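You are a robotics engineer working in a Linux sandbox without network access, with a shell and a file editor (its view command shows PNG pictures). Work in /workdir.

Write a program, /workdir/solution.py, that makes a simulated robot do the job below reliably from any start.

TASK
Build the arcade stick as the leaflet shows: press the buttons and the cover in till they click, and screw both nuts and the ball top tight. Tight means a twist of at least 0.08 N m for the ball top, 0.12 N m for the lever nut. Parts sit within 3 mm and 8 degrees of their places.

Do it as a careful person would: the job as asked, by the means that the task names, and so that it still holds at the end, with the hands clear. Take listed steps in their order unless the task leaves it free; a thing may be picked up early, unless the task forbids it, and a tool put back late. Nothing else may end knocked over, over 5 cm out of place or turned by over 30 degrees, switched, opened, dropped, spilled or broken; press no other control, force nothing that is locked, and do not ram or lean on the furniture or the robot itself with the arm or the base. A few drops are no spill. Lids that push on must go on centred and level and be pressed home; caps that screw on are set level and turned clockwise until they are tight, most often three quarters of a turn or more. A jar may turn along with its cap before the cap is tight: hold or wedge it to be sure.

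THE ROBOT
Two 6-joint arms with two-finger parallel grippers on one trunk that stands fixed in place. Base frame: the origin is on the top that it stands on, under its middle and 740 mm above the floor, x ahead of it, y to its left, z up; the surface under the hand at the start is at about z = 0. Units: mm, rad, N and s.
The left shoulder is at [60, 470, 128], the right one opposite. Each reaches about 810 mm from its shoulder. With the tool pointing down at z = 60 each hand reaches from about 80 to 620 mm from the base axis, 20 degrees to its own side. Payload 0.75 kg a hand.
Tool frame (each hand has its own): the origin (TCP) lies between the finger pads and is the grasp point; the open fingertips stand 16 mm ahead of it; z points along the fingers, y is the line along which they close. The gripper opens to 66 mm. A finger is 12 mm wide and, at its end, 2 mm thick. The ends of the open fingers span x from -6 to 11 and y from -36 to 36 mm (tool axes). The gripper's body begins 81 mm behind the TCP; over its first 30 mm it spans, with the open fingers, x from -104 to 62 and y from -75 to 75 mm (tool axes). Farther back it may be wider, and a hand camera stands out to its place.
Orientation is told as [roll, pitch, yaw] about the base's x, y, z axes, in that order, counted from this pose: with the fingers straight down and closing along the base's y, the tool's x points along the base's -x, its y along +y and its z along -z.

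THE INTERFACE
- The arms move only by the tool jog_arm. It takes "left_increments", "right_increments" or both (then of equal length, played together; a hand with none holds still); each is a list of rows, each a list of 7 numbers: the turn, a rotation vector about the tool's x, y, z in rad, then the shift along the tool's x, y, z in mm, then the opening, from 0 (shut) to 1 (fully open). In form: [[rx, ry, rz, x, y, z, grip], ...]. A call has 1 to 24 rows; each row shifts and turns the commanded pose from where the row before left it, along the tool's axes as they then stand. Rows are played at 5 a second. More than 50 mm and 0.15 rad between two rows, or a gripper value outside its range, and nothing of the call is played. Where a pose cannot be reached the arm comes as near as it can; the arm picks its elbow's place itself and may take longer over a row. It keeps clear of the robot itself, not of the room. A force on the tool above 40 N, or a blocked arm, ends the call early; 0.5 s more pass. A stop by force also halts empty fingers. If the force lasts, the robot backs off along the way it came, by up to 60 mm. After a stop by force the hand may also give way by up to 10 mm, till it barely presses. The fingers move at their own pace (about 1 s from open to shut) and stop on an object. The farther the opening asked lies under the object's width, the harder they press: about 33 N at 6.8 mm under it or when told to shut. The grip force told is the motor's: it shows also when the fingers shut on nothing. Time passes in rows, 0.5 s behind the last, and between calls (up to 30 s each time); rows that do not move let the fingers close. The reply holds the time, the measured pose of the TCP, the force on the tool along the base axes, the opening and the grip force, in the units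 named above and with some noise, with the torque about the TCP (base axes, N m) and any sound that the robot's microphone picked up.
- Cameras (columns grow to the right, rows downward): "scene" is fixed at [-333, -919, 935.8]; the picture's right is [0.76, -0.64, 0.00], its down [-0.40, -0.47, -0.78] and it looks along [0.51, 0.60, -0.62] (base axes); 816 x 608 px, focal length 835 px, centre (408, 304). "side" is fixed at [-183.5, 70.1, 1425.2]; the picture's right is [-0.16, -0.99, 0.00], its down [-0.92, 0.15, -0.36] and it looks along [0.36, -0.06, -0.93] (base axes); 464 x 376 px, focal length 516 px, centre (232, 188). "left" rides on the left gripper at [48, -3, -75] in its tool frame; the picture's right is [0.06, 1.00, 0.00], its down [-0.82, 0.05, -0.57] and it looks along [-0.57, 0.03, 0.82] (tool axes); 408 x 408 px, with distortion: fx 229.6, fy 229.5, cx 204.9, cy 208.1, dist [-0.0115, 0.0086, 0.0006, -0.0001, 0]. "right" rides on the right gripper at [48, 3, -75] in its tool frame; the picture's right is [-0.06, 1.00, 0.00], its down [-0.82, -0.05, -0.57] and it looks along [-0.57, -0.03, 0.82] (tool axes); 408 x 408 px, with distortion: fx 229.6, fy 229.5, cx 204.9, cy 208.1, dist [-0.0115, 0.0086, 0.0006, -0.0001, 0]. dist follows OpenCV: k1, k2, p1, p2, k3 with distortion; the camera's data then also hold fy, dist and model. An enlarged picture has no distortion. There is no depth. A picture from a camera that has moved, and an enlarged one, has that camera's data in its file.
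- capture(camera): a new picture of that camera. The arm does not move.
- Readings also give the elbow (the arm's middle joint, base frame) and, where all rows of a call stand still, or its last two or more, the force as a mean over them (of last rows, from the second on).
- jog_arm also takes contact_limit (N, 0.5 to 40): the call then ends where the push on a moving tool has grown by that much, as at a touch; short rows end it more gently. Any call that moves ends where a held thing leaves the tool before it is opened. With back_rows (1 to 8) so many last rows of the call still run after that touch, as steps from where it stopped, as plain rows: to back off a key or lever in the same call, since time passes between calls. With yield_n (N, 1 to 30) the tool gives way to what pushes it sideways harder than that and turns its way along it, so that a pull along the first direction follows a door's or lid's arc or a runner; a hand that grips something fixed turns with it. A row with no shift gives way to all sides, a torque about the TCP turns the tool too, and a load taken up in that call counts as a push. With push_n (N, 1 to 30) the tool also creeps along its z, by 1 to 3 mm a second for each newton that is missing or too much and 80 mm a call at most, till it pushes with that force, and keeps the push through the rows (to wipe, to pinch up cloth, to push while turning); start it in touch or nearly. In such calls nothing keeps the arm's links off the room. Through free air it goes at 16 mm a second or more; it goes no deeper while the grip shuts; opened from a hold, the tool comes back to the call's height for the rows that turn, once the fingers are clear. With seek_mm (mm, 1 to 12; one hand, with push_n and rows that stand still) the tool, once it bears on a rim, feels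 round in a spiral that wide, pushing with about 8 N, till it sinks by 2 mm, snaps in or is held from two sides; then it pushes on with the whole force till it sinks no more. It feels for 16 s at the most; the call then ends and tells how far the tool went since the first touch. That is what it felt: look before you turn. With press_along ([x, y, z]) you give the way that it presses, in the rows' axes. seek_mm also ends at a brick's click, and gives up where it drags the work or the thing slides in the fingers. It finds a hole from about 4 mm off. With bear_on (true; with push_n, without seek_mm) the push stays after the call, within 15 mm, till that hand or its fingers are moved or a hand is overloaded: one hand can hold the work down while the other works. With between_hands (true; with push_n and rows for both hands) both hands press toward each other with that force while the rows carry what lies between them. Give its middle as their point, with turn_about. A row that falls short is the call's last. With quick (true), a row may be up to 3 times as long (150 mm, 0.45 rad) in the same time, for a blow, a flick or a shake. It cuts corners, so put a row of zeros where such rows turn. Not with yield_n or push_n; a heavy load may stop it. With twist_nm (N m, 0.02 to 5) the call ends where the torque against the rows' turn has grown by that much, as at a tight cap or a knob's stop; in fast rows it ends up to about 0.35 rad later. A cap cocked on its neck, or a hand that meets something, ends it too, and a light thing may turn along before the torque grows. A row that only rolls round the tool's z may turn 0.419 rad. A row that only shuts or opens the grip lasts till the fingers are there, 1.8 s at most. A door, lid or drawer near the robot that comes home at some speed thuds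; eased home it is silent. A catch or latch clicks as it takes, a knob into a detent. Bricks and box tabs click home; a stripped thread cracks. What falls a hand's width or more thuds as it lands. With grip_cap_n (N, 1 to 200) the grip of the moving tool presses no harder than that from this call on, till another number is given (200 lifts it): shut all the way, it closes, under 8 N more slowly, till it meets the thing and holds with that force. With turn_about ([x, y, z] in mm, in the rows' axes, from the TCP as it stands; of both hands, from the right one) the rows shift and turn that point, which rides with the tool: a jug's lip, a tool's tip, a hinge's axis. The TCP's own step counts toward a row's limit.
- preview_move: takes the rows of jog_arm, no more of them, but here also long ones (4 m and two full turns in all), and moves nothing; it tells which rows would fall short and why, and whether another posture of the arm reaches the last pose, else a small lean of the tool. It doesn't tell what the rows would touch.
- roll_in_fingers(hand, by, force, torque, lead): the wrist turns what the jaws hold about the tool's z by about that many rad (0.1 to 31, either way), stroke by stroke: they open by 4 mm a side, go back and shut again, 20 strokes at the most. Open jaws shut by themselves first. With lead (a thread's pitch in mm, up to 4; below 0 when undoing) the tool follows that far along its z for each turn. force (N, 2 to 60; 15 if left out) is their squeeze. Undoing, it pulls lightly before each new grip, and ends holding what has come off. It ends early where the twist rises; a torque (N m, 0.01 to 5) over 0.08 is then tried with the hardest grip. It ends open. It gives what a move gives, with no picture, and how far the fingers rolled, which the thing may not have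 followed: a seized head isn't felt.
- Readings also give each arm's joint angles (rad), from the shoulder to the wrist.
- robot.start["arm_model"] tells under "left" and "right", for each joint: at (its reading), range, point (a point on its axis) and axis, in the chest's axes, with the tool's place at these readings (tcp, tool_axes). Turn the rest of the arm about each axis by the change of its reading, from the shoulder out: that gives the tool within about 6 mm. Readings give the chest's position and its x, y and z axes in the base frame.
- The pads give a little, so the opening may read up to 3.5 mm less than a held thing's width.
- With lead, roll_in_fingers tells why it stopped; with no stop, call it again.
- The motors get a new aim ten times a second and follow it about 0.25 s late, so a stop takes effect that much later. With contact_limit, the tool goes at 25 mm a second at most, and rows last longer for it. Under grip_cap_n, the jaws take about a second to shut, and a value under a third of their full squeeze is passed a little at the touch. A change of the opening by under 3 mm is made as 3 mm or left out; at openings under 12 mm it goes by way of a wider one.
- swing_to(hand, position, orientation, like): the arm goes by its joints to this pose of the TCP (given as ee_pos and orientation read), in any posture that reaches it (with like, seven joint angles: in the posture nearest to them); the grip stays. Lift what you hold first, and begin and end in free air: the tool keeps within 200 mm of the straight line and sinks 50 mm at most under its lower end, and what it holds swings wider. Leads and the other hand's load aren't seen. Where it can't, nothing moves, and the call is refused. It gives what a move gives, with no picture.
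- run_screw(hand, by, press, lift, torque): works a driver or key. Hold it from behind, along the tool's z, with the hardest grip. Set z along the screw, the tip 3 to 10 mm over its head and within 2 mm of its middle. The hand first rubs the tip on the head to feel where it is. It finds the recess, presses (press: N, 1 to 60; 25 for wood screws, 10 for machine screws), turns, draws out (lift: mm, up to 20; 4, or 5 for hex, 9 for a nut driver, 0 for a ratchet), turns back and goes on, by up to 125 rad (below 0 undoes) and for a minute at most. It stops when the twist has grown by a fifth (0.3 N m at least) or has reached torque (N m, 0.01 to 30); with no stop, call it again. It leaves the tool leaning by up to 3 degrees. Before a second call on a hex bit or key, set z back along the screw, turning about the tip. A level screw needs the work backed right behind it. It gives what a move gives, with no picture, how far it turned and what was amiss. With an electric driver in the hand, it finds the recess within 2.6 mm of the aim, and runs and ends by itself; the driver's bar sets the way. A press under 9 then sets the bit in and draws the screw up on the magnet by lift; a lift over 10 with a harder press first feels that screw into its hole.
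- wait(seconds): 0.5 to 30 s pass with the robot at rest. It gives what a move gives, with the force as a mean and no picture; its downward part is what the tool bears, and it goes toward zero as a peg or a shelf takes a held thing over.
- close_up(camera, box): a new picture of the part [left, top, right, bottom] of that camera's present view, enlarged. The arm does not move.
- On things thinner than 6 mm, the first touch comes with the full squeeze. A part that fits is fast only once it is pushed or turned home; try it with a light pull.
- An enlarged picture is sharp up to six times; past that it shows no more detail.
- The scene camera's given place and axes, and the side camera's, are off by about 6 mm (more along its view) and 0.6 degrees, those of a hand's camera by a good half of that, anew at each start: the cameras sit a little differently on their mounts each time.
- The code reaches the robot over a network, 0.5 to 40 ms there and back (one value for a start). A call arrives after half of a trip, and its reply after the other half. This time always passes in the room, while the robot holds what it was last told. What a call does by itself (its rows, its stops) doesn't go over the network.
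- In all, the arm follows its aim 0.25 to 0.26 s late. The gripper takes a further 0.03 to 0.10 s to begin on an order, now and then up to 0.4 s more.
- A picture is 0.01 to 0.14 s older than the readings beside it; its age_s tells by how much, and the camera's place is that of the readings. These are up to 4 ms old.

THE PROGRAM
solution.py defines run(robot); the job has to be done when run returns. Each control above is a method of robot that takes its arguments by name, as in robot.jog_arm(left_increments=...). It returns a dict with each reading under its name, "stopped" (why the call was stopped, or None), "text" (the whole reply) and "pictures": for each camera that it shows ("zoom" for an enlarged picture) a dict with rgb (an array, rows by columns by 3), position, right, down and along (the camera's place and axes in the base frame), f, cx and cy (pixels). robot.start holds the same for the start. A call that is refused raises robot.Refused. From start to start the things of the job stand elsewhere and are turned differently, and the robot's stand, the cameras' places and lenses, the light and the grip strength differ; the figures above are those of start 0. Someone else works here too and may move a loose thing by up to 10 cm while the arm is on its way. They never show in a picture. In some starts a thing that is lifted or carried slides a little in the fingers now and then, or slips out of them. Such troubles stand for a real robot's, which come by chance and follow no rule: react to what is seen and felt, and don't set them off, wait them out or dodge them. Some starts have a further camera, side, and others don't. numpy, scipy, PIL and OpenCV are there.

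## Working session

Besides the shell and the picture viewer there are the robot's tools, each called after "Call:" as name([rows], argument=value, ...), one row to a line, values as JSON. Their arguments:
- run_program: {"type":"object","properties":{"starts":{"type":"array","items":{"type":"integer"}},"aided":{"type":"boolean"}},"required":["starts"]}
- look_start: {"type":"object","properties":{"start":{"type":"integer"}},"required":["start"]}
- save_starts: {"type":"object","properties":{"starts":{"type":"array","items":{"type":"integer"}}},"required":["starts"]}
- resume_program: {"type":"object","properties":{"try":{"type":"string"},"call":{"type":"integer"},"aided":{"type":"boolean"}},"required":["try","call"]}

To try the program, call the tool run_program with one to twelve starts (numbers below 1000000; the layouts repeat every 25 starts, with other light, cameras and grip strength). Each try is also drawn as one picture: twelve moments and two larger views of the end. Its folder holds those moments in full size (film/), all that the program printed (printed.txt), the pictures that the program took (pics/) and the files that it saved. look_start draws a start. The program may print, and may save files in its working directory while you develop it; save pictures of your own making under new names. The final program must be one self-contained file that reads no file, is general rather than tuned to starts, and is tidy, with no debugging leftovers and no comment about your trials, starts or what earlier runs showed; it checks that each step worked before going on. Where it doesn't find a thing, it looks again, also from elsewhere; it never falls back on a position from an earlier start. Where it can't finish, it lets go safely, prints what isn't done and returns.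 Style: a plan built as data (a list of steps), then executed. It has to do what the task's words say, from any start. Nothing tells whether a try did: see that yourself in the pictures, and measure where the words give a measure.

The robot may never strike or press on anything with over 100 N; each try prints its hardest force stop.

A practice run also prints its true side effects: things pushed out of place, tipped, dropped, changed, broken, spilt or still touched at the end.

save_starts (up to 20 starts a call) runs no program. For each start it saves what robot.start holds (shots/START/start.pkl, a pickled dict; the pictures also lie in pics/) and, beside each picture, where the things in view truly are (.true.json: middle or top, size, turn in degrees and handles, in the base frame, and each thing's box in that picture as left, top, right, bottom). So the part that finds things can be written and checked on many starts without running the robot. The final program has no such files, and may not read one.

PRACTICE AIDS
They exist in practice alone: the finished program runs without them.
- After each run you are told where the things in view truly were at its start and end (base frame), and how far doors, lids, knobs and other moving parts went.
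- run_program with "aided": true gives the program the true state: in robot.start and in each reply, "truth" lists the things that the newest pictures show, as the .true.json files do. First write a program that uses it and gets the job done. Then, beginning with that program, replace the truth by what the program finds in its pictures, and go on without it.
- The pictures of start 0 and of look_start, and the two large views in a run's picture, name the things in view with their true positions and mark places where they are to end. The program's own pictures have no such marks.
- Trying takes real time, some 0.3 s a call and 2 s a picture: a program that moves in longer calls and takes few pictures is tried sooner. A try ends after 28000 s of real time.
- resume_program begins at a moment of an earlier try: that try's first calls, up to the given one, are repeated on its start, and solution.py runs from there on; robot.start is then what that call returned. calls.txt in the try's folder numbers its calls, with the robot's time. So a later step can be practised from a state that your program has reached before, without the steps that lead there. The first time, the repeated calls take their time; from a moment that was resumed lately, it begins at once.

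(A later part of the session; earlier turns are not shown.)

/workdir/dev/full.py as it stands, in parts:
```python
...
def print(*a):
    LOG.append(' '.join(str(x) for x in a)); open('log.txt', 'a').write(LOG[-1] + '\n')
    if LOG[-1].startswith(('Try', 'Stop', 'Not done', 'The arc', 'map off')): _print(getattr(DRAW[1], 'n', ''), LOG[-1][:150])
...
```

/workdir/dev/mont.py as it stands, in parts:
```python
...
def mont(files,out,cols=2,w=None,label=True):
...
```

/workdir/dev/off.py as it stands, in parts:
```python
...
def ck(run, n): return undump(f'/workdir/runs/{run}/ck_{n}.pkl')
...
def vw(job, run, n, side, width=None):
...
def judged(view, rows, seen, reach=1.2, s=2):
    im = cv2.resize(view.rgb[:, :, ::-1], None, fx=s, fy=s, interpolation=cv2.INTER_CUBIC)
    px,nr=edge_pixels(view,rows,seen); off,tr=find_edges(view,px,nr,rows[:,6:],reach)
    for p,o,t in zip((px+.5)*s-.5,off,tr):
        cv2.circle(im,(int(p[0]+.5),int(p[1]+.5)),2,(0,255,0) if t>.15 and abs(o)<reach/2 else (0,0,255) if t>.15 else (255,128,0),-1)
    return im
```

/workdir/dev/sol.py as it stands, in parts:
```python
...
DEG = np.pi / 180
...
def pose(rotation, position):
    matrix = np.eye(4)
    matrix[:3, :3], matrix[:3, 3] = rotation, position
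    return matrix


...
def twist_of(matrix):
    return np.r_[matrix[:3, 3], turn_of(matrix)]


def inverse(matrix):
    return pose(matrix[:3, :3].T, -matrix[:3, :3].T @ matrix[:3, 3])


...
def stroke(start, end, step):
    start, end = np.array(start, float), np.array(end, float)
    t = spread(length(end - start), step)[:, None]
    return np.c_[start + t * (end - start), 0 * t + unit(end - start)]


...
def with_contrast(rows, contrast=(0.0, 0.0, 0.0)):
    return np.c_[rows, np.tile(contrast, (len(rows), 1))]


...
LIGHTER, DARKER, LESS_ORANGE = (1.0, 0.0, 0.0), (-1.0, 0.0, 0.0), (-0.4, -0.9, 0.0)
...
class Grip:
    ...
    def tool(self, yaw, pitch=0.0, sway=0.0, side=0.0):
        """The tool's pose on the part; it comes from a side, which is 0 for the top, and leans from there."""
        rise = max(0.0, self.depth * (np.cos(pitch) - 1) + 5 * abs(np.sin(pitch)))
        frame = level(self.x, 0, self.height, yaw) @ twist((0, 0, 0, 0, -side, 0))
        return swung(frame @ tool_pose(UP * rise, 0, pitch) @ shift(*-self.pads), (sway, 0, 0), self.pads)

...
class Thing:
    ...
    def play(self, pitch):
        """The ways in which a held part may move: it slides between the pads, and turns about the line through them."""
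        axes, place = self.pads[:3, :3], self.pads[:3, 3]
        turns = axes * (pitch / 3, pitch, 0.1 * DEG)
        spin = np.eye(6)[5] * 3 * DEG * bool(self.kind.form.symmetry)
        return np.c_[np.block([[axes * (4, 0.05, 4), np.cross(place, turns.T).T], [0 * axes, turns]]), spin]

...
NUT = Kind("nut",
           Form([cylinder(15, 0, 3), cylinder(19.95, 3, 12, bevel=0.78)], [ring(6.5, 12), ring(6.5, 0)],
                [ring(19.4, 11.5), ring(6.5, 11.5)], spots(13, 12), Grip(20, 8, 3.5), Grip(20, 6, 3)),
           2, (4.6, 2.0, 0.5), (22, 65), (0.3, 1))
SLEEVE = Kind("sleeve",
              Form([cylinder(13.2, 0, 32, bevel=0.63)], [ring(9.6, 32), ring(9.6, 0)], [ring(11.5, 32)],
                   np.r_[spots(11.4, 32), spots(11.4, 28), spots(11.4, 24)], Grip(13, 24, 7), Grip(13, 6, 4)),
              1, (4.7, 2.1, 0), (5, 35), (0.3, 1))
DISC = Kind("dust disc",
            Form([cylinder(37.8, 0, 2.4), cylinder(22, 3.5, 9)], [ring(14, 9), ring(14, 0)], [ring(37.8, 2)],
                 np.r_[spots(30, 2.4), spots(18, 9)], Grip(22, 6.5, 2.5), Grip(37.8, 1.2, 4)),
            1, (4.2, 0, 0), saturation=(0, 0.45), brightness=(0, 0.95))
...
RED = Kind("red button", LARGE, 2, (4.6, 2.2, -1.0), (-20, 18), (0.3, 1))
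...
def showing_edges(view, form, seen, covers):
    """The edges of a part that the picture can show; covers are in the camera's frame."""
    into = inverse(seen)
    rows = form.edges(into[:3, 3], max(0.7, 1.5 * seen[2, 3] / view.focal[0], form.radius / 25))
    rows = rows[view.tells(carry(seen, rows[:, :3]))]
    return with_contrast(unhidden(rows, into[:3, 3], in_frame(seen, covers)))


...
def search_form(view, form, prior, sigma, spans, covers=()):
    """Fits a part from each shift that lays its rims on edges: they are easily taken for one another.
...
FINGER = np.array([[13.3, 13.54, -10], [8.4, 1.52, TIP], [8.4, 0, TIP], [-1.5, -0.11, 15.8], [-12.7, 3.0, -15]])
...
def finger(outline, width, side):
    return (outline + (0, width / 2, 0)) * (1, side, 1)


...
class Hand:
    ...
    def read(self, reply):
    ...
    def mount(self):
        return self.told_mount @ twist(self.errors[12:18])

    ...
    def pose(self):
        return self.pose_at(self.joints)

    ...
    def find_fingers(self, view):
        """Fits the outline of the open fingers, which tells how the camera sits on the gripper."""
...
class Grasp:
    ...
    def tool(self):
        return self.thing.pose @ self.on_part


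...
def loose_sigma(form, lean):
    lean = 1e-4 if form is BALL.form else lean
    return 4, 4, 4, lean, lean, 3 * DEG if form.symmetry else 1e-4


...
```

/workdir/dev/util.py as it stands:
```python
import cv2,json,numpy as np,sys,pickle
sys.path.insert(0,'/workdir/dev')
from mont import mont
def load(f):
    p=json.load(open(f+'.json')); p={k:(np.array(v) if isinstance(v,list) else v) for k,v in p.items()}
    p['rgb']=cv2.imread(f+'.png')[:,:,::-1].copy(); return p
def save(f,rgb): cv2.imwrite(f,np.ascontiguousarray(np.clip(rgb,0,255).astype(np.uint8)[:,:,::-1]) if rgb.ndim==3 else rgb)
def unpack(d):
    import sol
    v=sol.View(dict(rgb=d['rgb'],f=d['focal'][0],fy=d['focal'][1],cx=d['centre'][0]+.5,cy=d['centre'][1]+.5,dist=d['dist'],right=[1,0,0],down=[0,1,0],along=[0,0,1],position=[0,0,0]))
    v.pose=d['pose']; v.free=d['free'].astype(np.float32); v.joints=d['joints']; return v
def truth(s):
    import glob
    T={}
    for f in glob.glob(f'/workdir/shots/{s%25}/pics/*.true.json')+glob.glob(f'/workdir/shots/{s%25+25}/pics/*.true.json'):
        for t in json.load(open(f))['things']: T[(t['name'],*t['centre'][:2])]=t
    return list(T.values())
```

View /workdir/v/m.jpg

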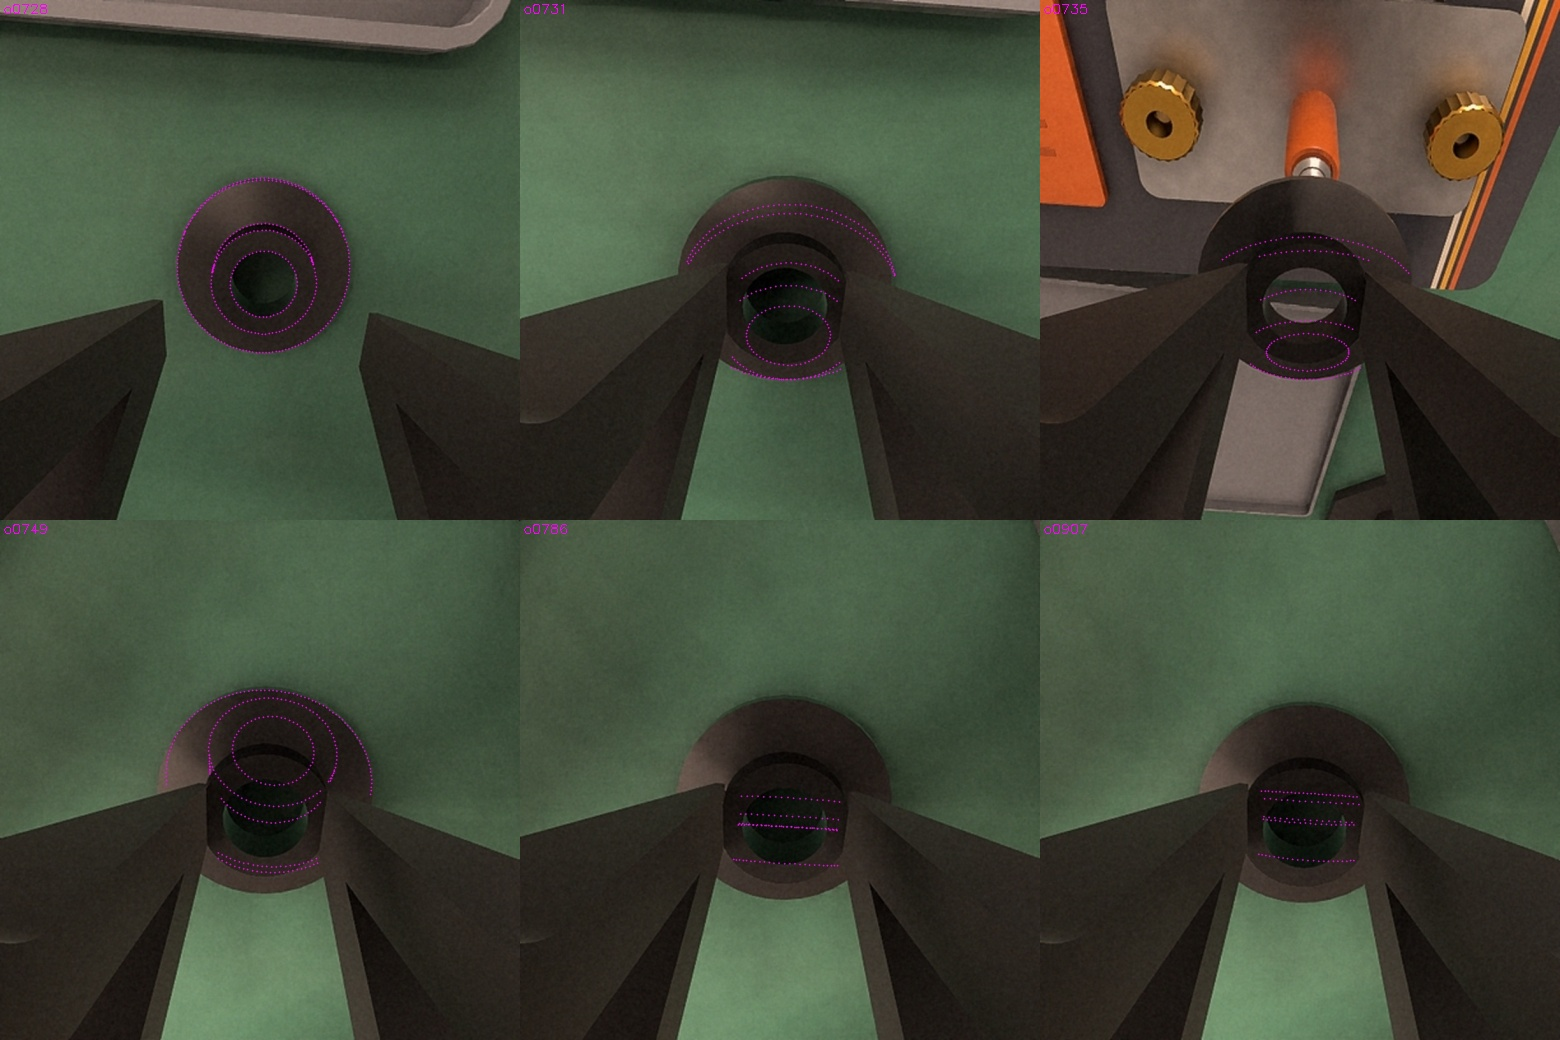

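```bash
cd /workdir; cat dev/fe2.py | head -40; cat src/b_vision.py | sed -n 1,150p; grep "in hand" runs/043_start185/log.txt | head -40 | cut -c1-100
```

```text
exec(open('/workdir/dev/off.py').read())
def note(*w): print(*w)
ims=[]
for run,n,side,kind,pitch in eval(sys.argv[1]):
    cks=sorted(int(f.split('_')[-1][:-4]) for f in glob.glob(f'/workdir/runs/{run}/ck_*.pkl')); job=ck(run,cks[0])
    v=vw(job,run,n,side); h=job.hands[side]; h.look=lambda box: v
    h.held=Thing(kind,inverse(kind.form.grip.tool(kind.form.grip.yaws[0],pitch*DEG)),grip=kind.form.grip)
    print(job.feel(h,(.8,3,.8))/DEG); seen=inverse(h.mount)@h.held.pose
    ims.append(judged(v,showing_edges(v,kind.form,seen,()),seen,2.0))
mont(ims,'/workdir/v/a.png',2)


# ---------------------------------------------------------------- pictures

TONES = np.float32([[1 / 3, 2, -1], [1 / 3, 0, 2], [1 / 3, -2, -1]])    # lightness, warmth and greenness


class View:
    """A picture, its lens, and the pose of its camera."""

    def __init__(self, picture):
        self.rgb = picture["rgb"]
        self.focal = np.array([picture["f"], picture.get("fy", picture["f"])])
        self.centre = np.array([picture["cx"], picture["cy"]]) - 0.5
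        self.dist = np.array(picture.get("dist", np.zeros(5)), float)
        self.told = from_axes([picture["right"], picture["down"], picture["along"]], picture["position"])
        self.pose = self.told
        self.joints = None
        self.free = np.ones(self.rgb.shape[:2], np.float32)
        self.smooth = cv2.GaussianBlur(self.rgb.astype(np.float32), (0, 0), 0.6) + 20
        self.tones = np.log(self.smooth) @ TONES
        self.glare = cv2.erode(np.float32(self.smooth.min(2) > 262), np.ones((3, 3)))

    def pixels(self, points):
        """Where points given in the camera's frame show."""
        flat = points[..., :2] / np.maximum(points[..., 2:], 1)
        x, y = flat[..., :1], flat[..., 1:]
        r2 = np.minimum(x * x + y * y, 3)
        k1, k2, p1, p2, k3 = self.dist
        skew = np.concatenate([2 * p1 * x * y + p2 * (r2 + 2 * x * x), p1 * (r2 + 2 * y * y) + 2 * p2 * x * y], -1)
        return (flat * (1 + r2 * (k1 + r2 * (k2 + r2 * k3))) + skew) * self.focal + self.centre

    def sample(self, image, pixels, border=cv2.BORDER_REPLICATE):
        if not pixels.size:
            return np.zeros(pixels.shape[:-1] + image.shape[2:], np.float32)
        grid = np.atleast_3d(pixels.astype(np.float32)).reshape(len(pixels), -1, 2)
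        values = cv2.remap(image, grid, None, cv2.INTER_LINEAR, borderMode=border)
        return values.reshape(pixels.shape[:-1] + image.shape[2:])

    def rays(self, pixels):
        """Roughly the directions in the room in which pixels look."""
        return np.c_[(pixels - self.centre) / self.focal, np.ones(len(pixels))] @ self.pose[:3, :3].T

    def shows(self, points):
        """Which points of the camera's frame are in the picture and not behind the fingers."""
        return (points[..., 2] > 20) & (self.sample(self.free, self.pixels(points), cv2.BORDER_CONSTANT) > 0.99)

    def tells(self, points):
        """Which points show, and not in the midst of a glare."""
        return self.shows(points) & (self.sample(self.glare, self.pixels(points)) < 0.5)

    def cover(self, polygon, margin):
        corners = np.round(np.clip(self.pixels(polygon), -4000, 4000)).astype(np.int32)
        cv2.fillPoly(self.free, [corners], 0)
        cv2.polylines(self.free, [corners], True, 0, max(1, int(2 * margin)))


@dataclass
class Fit:
    """A model's pose in the camera's frame, with how well its edges were found."""
    seen: np.ndarray
    weight: np.ndarray
    matched: int
    tried: int

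    @property
    def share(self):
        return self.matched / max(self.tried, 1)

    def certainty(self, shift_floor, turn_floor, scale):
        """The matrix that measures a small change of the pose in spreads, none less than the floors."""
        floor = np.diag(np.repeat([shift_floor, turn_floor], 3) ** 2)
        doubt = np.linalg.inv(self.weight + np.diag([1e-3] * 3 + [10] * 3)) * scale ** 2 + floor
        return np.linalg.cholesky(np.linalg.inv(doubt)).T


def edge_pixels(view, rows, seen):
    """Where rows of point and tangent show, with the normals of their edges in the picture."""
    pixels = view.pixels(carry(seen, rows[:, :3]))
    along = unit(view.pixels(carry(seen, rows[:, :3] + 0.1 * rows[:, 3:6])) - pixels)
    return pixels, along[:, ::-1] * (-1, 1)


def find_edges(view, pixels, normals, contrast, reach):
    """The likeliest edge along each normal: its offset and how far it is to be trusted."""
    offsets = np.arange(-int(4 * reach) - 3, int(4 * reach) + 4) * 0.5
    colours = view.sample(view.smooth, pixels[:, None] + offsets[:, None] * normals[:, None])
    tones = colours / colours.mean(1, keepdims=True) @ TONES
    change, offsets = tones[:, 2:] - tones[:, :-2], offsets[1:-1]
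    strength = np.where(contrast.any(1)[:, None], np.maximum((change * contrast[:, None]).sum(2), 0), length(change))
    peak = (strength[:, 1:-1] >= strength[:, :-2]) & (strength[:, 1:-1] > strength[:, 2:])
    score = (np.minimum(strength, 0.25 + 0.1 * strength) * np.exp(-0.5 * (offsets / reach) ** 2))[:, 1:-1] * peak
    row, best = np.arange(len(pixels)), score.argmax(1)
    before, top, after = (strength[row, best + k] for k in range(3))
    fine = 0.25 * np.clip((before - after) / (before - 2 * top + after - 1e-9), -1, 1)
    return offsets[best + 1] + fine, peak[row, best] * np.clip((top - 0.02) / 0.1, 0, 1)


def fit_edges(view, edges, prior, sigma, reaches, start=None):
    """Moves a model onto the picture's edges.

    edges(seen) gives rows of point, tangent and expected contrast in the model's frame; prior is the
    expected pose in the camera's frame, and reaches are the search widths in pixels.  sigma is the
    prior's spread along the model's axes, or a matrix whose columns are the ways in which it may move.
    """
    seen = prior if start is None else start
    ways = np.diag(sigma) if np.ndim(sigma) == 1 else sigma
    stiffness = np.linalg.inv(ways @ ways.T)
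    rows = None
    for stage, reach in enumerate(reaches):
        if stage % 2 == 0:
            rows = edges(seen)
        if len(rows) < 6:
            return Fit(seen, np.zeros((6, 6)), 0, len(rows))
        points = rows[:, :3]
        pixels, normals = edge_pixels(view, rows, seen)
        offsets, trust = find_edges(view, pixels, normals, rows[:, 6:], reach)
        goals = pixels + offsets[:, None] * normals
        for _ in range(3):
            spots = carry(seen, points)
            miss = ((view.pixels(spots) - goals) * normals).sum(1)
            pull = normals * view.focal / spots[:, 2:]
            pull = np.c_[pull, -(pull * spots[:, :2]).sum(1) / spots[:, 2]] @ seen[:3, :3]
            slope = np.c_[pull, np.cross(points, pull)]
            share = trust / (1 + (3 * miss / reach) ** 2) ** 2 / max(1, reach / 2) ** 2
            weight = slope.T @ (slope * share[:, None])
            gradient = slope.T @ (share * miss) + stiffness @ twist_of(inverse(prior) @ seen)
            seen = seen @ twist(-np.linalg.solve(weight + stiffness, gradient))
    return Fit(seen, weight, int(((trust > 0.15) & (np.abs(miss) < reaches[-1] / 2)).sum()), len(rows))


def with_contrast(rows, contrast=(0.0, 0.0, 0.0)):
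    return np.c_[rows, np.tile(contrast, (len(rows), 1))]


def flatten(view, seen, xs, ys):
    """The picture laid onto the plane z = 0 of a frame: its pixels, and where it is seen."""
    x, y = np.meshgrid(xs, ys)
    points = carry(seen, np.dstack([x, y, 0 * x]))
    return view.pixels(points), (view.shows(points) & (length(points) < 620)).astype(np.float32)


# ---------------------------------------------------------------- the case

CASE_HEIGHT = 50.0
LARGE_HOLES = [(-6, -17), (-6, -58), (35, -5), (35, -46), (76, -5), (76, -46), (117, -12), (117, -53)]
SMALL_HOLES = [(35, 62), (76, 62), (117, 62)]
BOARD_POCKET = Prism(76, 44, 0, 0, 0.01, -82, 62)
LEVER_POCKET = Prism(58, 58, 0, 0, 0.01, -92, -26)
STUDS = [(-92, 14), (-92, -66)]
113     in hand [-0.48  0.12 -0.01 -0.08  2.63 -0.87] 180 245 w 14.9
116     in hand [-0.03  0.08 -0.12 -0.01  0.    0.3 ] 185 245 w 14.9
127     in hand [-0.31 -1.4   0.85 -7.65  1.48  0.17] 193 239 w 14.9
148     in hand [-0.13  0.05 -0.33  0.    0.05  0.04] 337 443 w 48.8
152     in hand [-0.03  0.12 -0.23  0.41  0.78 -0.25] 321 441 w 48.8
180     in hand [ 0.28  0.42 -0.38  0.03 -0.02 -0.  ] 319 450 w 26.1
184     in hand [ 0.04  0.02  0.04  0.01 -0.01 -0.  ] 282 459 w 26.1
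214     in hand [-0.61 -0.01 -0.04 -0.   -0.01 -0.  ] 282 436 w 25.7
217     in hand [ 0.01 -0.01  0.07 -0.   -0.02 -0.  ] 325 437 w 25.7
246     in hand [ 0.52  0.99 -0.06  0.01 -0.   -0.  ] 362 440 w 26.1
249     in hand [-0.01  0.    0.07  0.    0.   -0.  ] 347 439 w 26.1
278     in hand [ 0.09 -0.01 -0.17 -0.    0.    0.  ] 415 586 w 31.7
281     in hand [-0.06 -0.04 -3.57  0.01 -0.01  0.  ] 472 609 w 31.7
312     in hand [ 0.06  0.01 -0.13  0.03 -0.02 -0.01] 422 568 w 31.7
316     in hand [-0.02 -0.06  0.3   0.01 -0.   -0.  ] 413 567 w 31.7
341     in hand [-0.2  -0.08  0.75  0.01 -0.03 -0.  ] 357 587 w 32.0
345     in hand [-0.2  -0.07  0.28  0.01 -0.03 -0.  ] 419 577 w 31.7
372     in hand [-0.38 -0.17 -0.53 -0.   -0.   -0.01] 398 524 w 31.7
376     in hand [ 0.11  0.03  0.25 -0.    0.    0.  ] 386 524 w 31.7
401     in hand [ 0.08  0.04  0.13  0.03 -0.03  0.  ] 412 573 w 31.7
405     in hand [-0.02 -0.07  0.31  0.03 -0.03  0.  ] 424 575 w 31.7
433     in hand [ 0.06  0.05  0.27  0.04 -0.    0.  ] 439 615 w 32.0
437     in hand [ 0.01 -0.1   0.27  0.03  0.    0.  ] 464 616 w 32.0
461     in hand [ 0.15  0.08 -0.52  0.02 -0.02 -0.  ] 420 572 w 32.0
465     in hand [-0.05 -0.09  0.14  0.03 -0.03 -0.  ] 403 560 w 31.7
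513     in hand [ 0.36  0.18 -0.26  0.01 -0.02  0.  ] 428 576 w 32.0
517     in hand [ 0.55  0.29  0.25  0.01 -0.02 -0.  ] 431 574 w 32.0
550     in hand [-0.89 -0.09 -0.49  0.31  0.79 -0.16] 76 133 w 8.2
554     in hand [ 0.02 -0.01 -0.02  0.01 -0.   -0.04] 76 131 w 8.2
582     in hand [ 0.23 -0.18 -0.51 -0.   -0.   -0.  ] 89 161 w 18.5
585     in hand [ 0.7  -0.46 -1.41 -0.   -0.01 -0.  ] 99 163 w 18.5
642     in hand [ 0.9  -0.27 -2.08 -0.   -0.    0.  ] 89 156 w 17.5
646     in hand [ 0.09 -0.06 -0.34 -0.   -0.    0.  ] 110 156 w 17.5
699     in hand [  2.08  -0.52  -2.38  -1.15 -18.03  -0.16] 146 203 w 11.6
703     in hand [-0.12 -0.08  0.39 -0.15 13.46  0.35] 86 122 w 11.6
706     in hand [ 0.31  0.01 -0.4  -0.   -0.   -0.  ] 86 125 w 11.6
731     in hand [ 1.34 -0.03  2.87 -0.3  16.1   0.04] 171 270 w 19.5
735     in hand [ 0.18 -0.07  1.57 -1.03 16.15 -0.05] 133 193 w 19.5
739     in hand [-0.63 -0.01  0.32 -0.    0.01  0.  ] 101 197 w 19.5
749     in hand [ -1.15  -1.45   1.95 -12.91  10.75   0.23] 177 299 w 19.5
```

```bash
cd /workdir; cat > dev/fe3.py <<'EOF'
exec(open('/workdir/dev/off.py').read())
def note(*w): pass
ims=[]
run='043_start185'; job=ck(run,104)
for h in job.hands: print(h.side, h.errors[12:15], h.errors[15:18]/DEG)
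for n,side,kind in [(731,0,DISC),(699,0,SLEEVE),(582,0,NUT),(312,1,RED)]:
    v=vw(job,run,n,side); h=job.hands[side]; form=kind.form
    held=Thing(kind,inverse(form.grip.tool(form.grip.yaws[0])),grip=form.grip)
    prior=inverse(h.mount)@held.pose
    a=search_form(v,form,prior,held.play(0.1*DEG),(0,10))
    b=search_form(v,form,prior,loose_sigma(form,0.1*DEG),(2,10))
    c=search_form(v,form,prior,loose_sigma(form,5*DEG),(2,10))
    for f in (a,b,c):
        d=twist_of(inverse(prior)@f.seen); print(kind.name,f.matched,f.tried,held.pose[:3,:3]@d[:3],held.pose[:3,:3]@d[3:]/DEG)
    for f in (a,c): ims.append(judged(v,showing_edges(v,form,f.seen,()),f.seen,2.0)[300:1100,300:1100])
mont(ims,'/workdir/v/a.png',4)
print(v.rgb.shape, v.focal)
EOF
python3 dev/fe3.py; python3 -c "
import cv2; im=cv2.imread('/workdir/v/a.png'); cv2.imwrite('/workdir/v/a.jpg',cv2.resize(im,(1600,int(1600*im.shape[0]/im.shape[1])),interpolation=cv2.INTER_AREA))"
```

```text
left [-1.74  0.67 13.45] [-0.39  0.39 -0.15]
right [ 3.81  1.96 -6.62] [-0.3   0.24  0.28]
dust disc 154 272 [-4.56  0.   -1.71] [ 0. -0. -0.]
dust disc 276 292 [-0.63 -0.81  0.07] [-0.01 -0.02 -0.  ]
dust disc 279 292 [-0.66 -0.79  0.1 ] [-0.28 -0.16 -0.  ]
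sleeve 79 125 [-2.82 -0.01  1.92] [-0.    0.01  0.  ]
sleeve 104 125 [-0.08 -0.94 -2.17] [ 0.03  0.01 -0.  ]
sleeve 121 133 [-0.94 -0.76  1.29] [ 0.31  3.1  -0.  ]
nut 90 162 [-1.57 -0.04  1.02] [-0.   -0.01 -0.  ]
nut 141 160 [-1.1  -0.74 -0.17] [-0.   -0.01  0.  ]
nut 143 161 [-1.41 -0.6   0.2 ] [-0.25 -0.8  -0.  ]
red button 434 571 [-1.67 -0.05 -1.86] [ 0.   -0.04 -0.  ]
red button 422 569 [-1.73 -0.11 -1.69] [ 0.04 -0.05 -0.  ]
red button 427 569 [-1.77 -0.19 -1.68] [ 0.29 -0.15  0.  ]
(408, 408, 3) [388.4 388.4]
```

View /workdir/v/a.jpg

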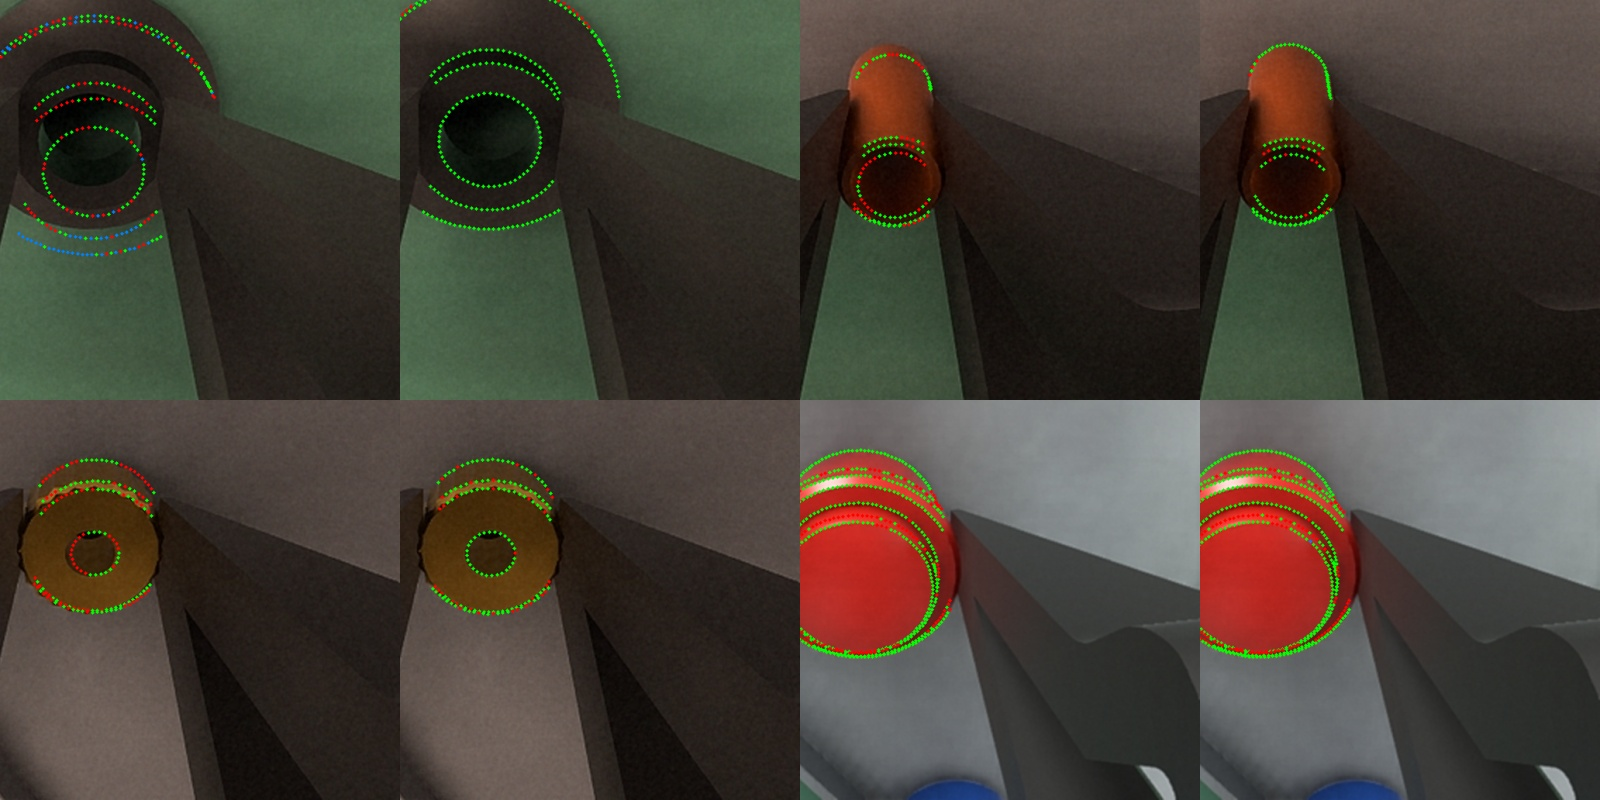

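```bash
cd /workdir; cat > dev/fe4.py <<'EOF'
exec(open('/workdir/dev/off.py').read())
def note(*w): pass
ims=[]
for run in sorted(glob.glob('/workdir/runs/04[13]_*')):
    run=run.split('/')[-1]
    cks=sorted(int(f.split('_')[-1][:-4]) for f in glob.glob(f'/workdir/runs/{run}/ck_*.pkl'))
    if not cks: continue
    job=ck(run,cks[0]); s=run
    for side in (0,1):
        h=job.hands[side]; v=vw(job,run,side+1,side,66.1); f=h.find_fingers(v)
        d=twist_of(h.mount@f.seen)
        s+=f'  {h.errors[12:15]} {f.matched}/{f.tried} d={d[:3]}'
        if run.endswith('185'):
            rows=with_contrast(np.vstack([stroke(a,b,0.7) for k in (-1,1) for c in [finger(FINGER,h.width,k)[::k]] for a,b in zip(c,c[1:])]),LIGHTER)
            ims.append(judged(v,rows,inverse(h.mount),1.5,3)[350:1000])
    print(s)
cv2.imwrite('/workdir/v/a.jpg',np.vstack(ims))
EOF
python3 dev/fe4.py
```

```text
041_start112  [-2.33 -0.42  5.29] 209/210 d=[ 0.02  0.03 -0.04]  [-1.68 -0.03 -3.28] 198/210 d=[-0.03 -0.06  0.2 ]
041_start113  [0.23 3.03 5.07] 200/210 d=[-0.06 -0.02  0.23]  [-2.84  2.31 -1.75] 200/210 d=[-0.13 -0.05  0.42]
041_start114  [ 1.19 -3.33  4.2 ] 203/210 d=[ 0.03  0.02 -0.09]  [ 2.88 -1.18  3.39] 207/210 d=[-0.02 -0.02  0.1 ]
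041_start115  [ 1.75  1.05 -2.62] 203/210 d=[-0.07 -0.05  0.11]  [-0.35  4.84  2.19] 193/210 d=[-0.12 -0.07  0.28]
041_start116  [-0.27 -0.1  -1.85] 204/210 d=[-0.05  0.03  0.14]  [0.89 2.26 1.83] 195/210 d=[-0.04 -0.02  0.19]
041_start117  [ 1.54 -1.61 -8.16] 208/210 d=[0.06 0.02 0.02]  [-0.91 -1.58  0.52] 190/210 d=[-0.04 -0.    0.26]
041_start118  [ 0.51  3.95 -0.54] 201/210 d=[-0.03 -0.01 -0.05]  [ 1.27 -2.07 -1.59] 206/210 d=[ 0.05 -0.02  0.04]
041_start119  [-1.52  1.14  0.81] 210/210 d=[-0.02 -0.03  0.08]  [ 1.88 -0.43  2.98] 198/210 d=[-0.07 -0.05  0.2 ]
041_start120  [-2.18  1.47  4.83] 204/210 d=[-0.07  0.04  0.22]  [ 0.28 -2.05 -4.75] 207/210 d=[-0.16 -0.01  0.48]
041_start121  [-2.28 -0.02 -5.51] 197/210 d=[-0.07 -0.01  0.14]  [ 1.75  2.72 -3.56] 205/210 d=[-0.09 -0.04  0.3 ]
041_start126  [-0.86 -1.66 -1.71] 197/210 d=[-0.1   0.02  0.26]  [ 1.74  2.92 -0.16] 192/210 d=[-0.08 -0.06  0.3 ]
041_start135  [ 1.1  -0.19  0.09] 191/210 d=[-0.04  0.02  0.07]  [ 0.06 -3.29  2.78] 206/210 d=[-0.09 -0.06  0.26]
043_start134  [ 1.07 -0.16  3.62] 210/210 d=[-0.01  0.03 -0.04]  [ 3.73 -1.71 -2.84] 208/210 d=[-0.02 -0.04  0.07]
043_start146  [-0.07 -1.58 -3.5 ] 196/210 d=[-0.07  0.01  0.17]  [-3.91  2.1   8.83] 150/210 d=[-0.75 -0.65  2.19]
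043_start147  [ 2.24 -2.69  5.7 ] 210/210 d=[-0.06  0.06  0.1 ]  [ 0.77 -0.8   2.83] 193/210 d=[-0.03  0.01  0.2 ]
043_start148  [ 1.03 -1.56  1.58] 204/210 d=[-0.09  0.01  0.24]  [-0.97  1.85 -2.67] 182/210 d=[-0.09 -0.02  0.34]
043_start149  [-0.7  -0.48  4.35] 210/210 d=[-0.04 -0.    0.24]  [-3.38  2.14 -3.63] 207/210 d=[-0.07 -0.04  0.34]
043_start150  [-2.01 -1.05 -7.38] 204/210 d=[-0.05  0.06  0.12]  [ 4.15 -1.84 -2.67] 195/210 d=[-0.06 -0.06  0.23]
043_start156  [-0.95 -0.36 -2.68] 207/210 d=[-0.06  0.03  0.17]  [-0.89 -0.73 -4.31] 200/210 d=[-0.09 -0.06  0.26]
043_start157  [-2.47  3.55 -5.22] 205/210 d=[-0.02  0.01  0.05]  [ 0.79  2.63 -7.74] 210/210 d=[-0.   -0.01  0.16]
043_start185  [-1.74  0.67 13.45] 134/210 d=[-0.62  0.65  1.7 ]  [ 3.81  1.96 -6.62] 209/210 d=[-0.1  -0.07  0.26]
```

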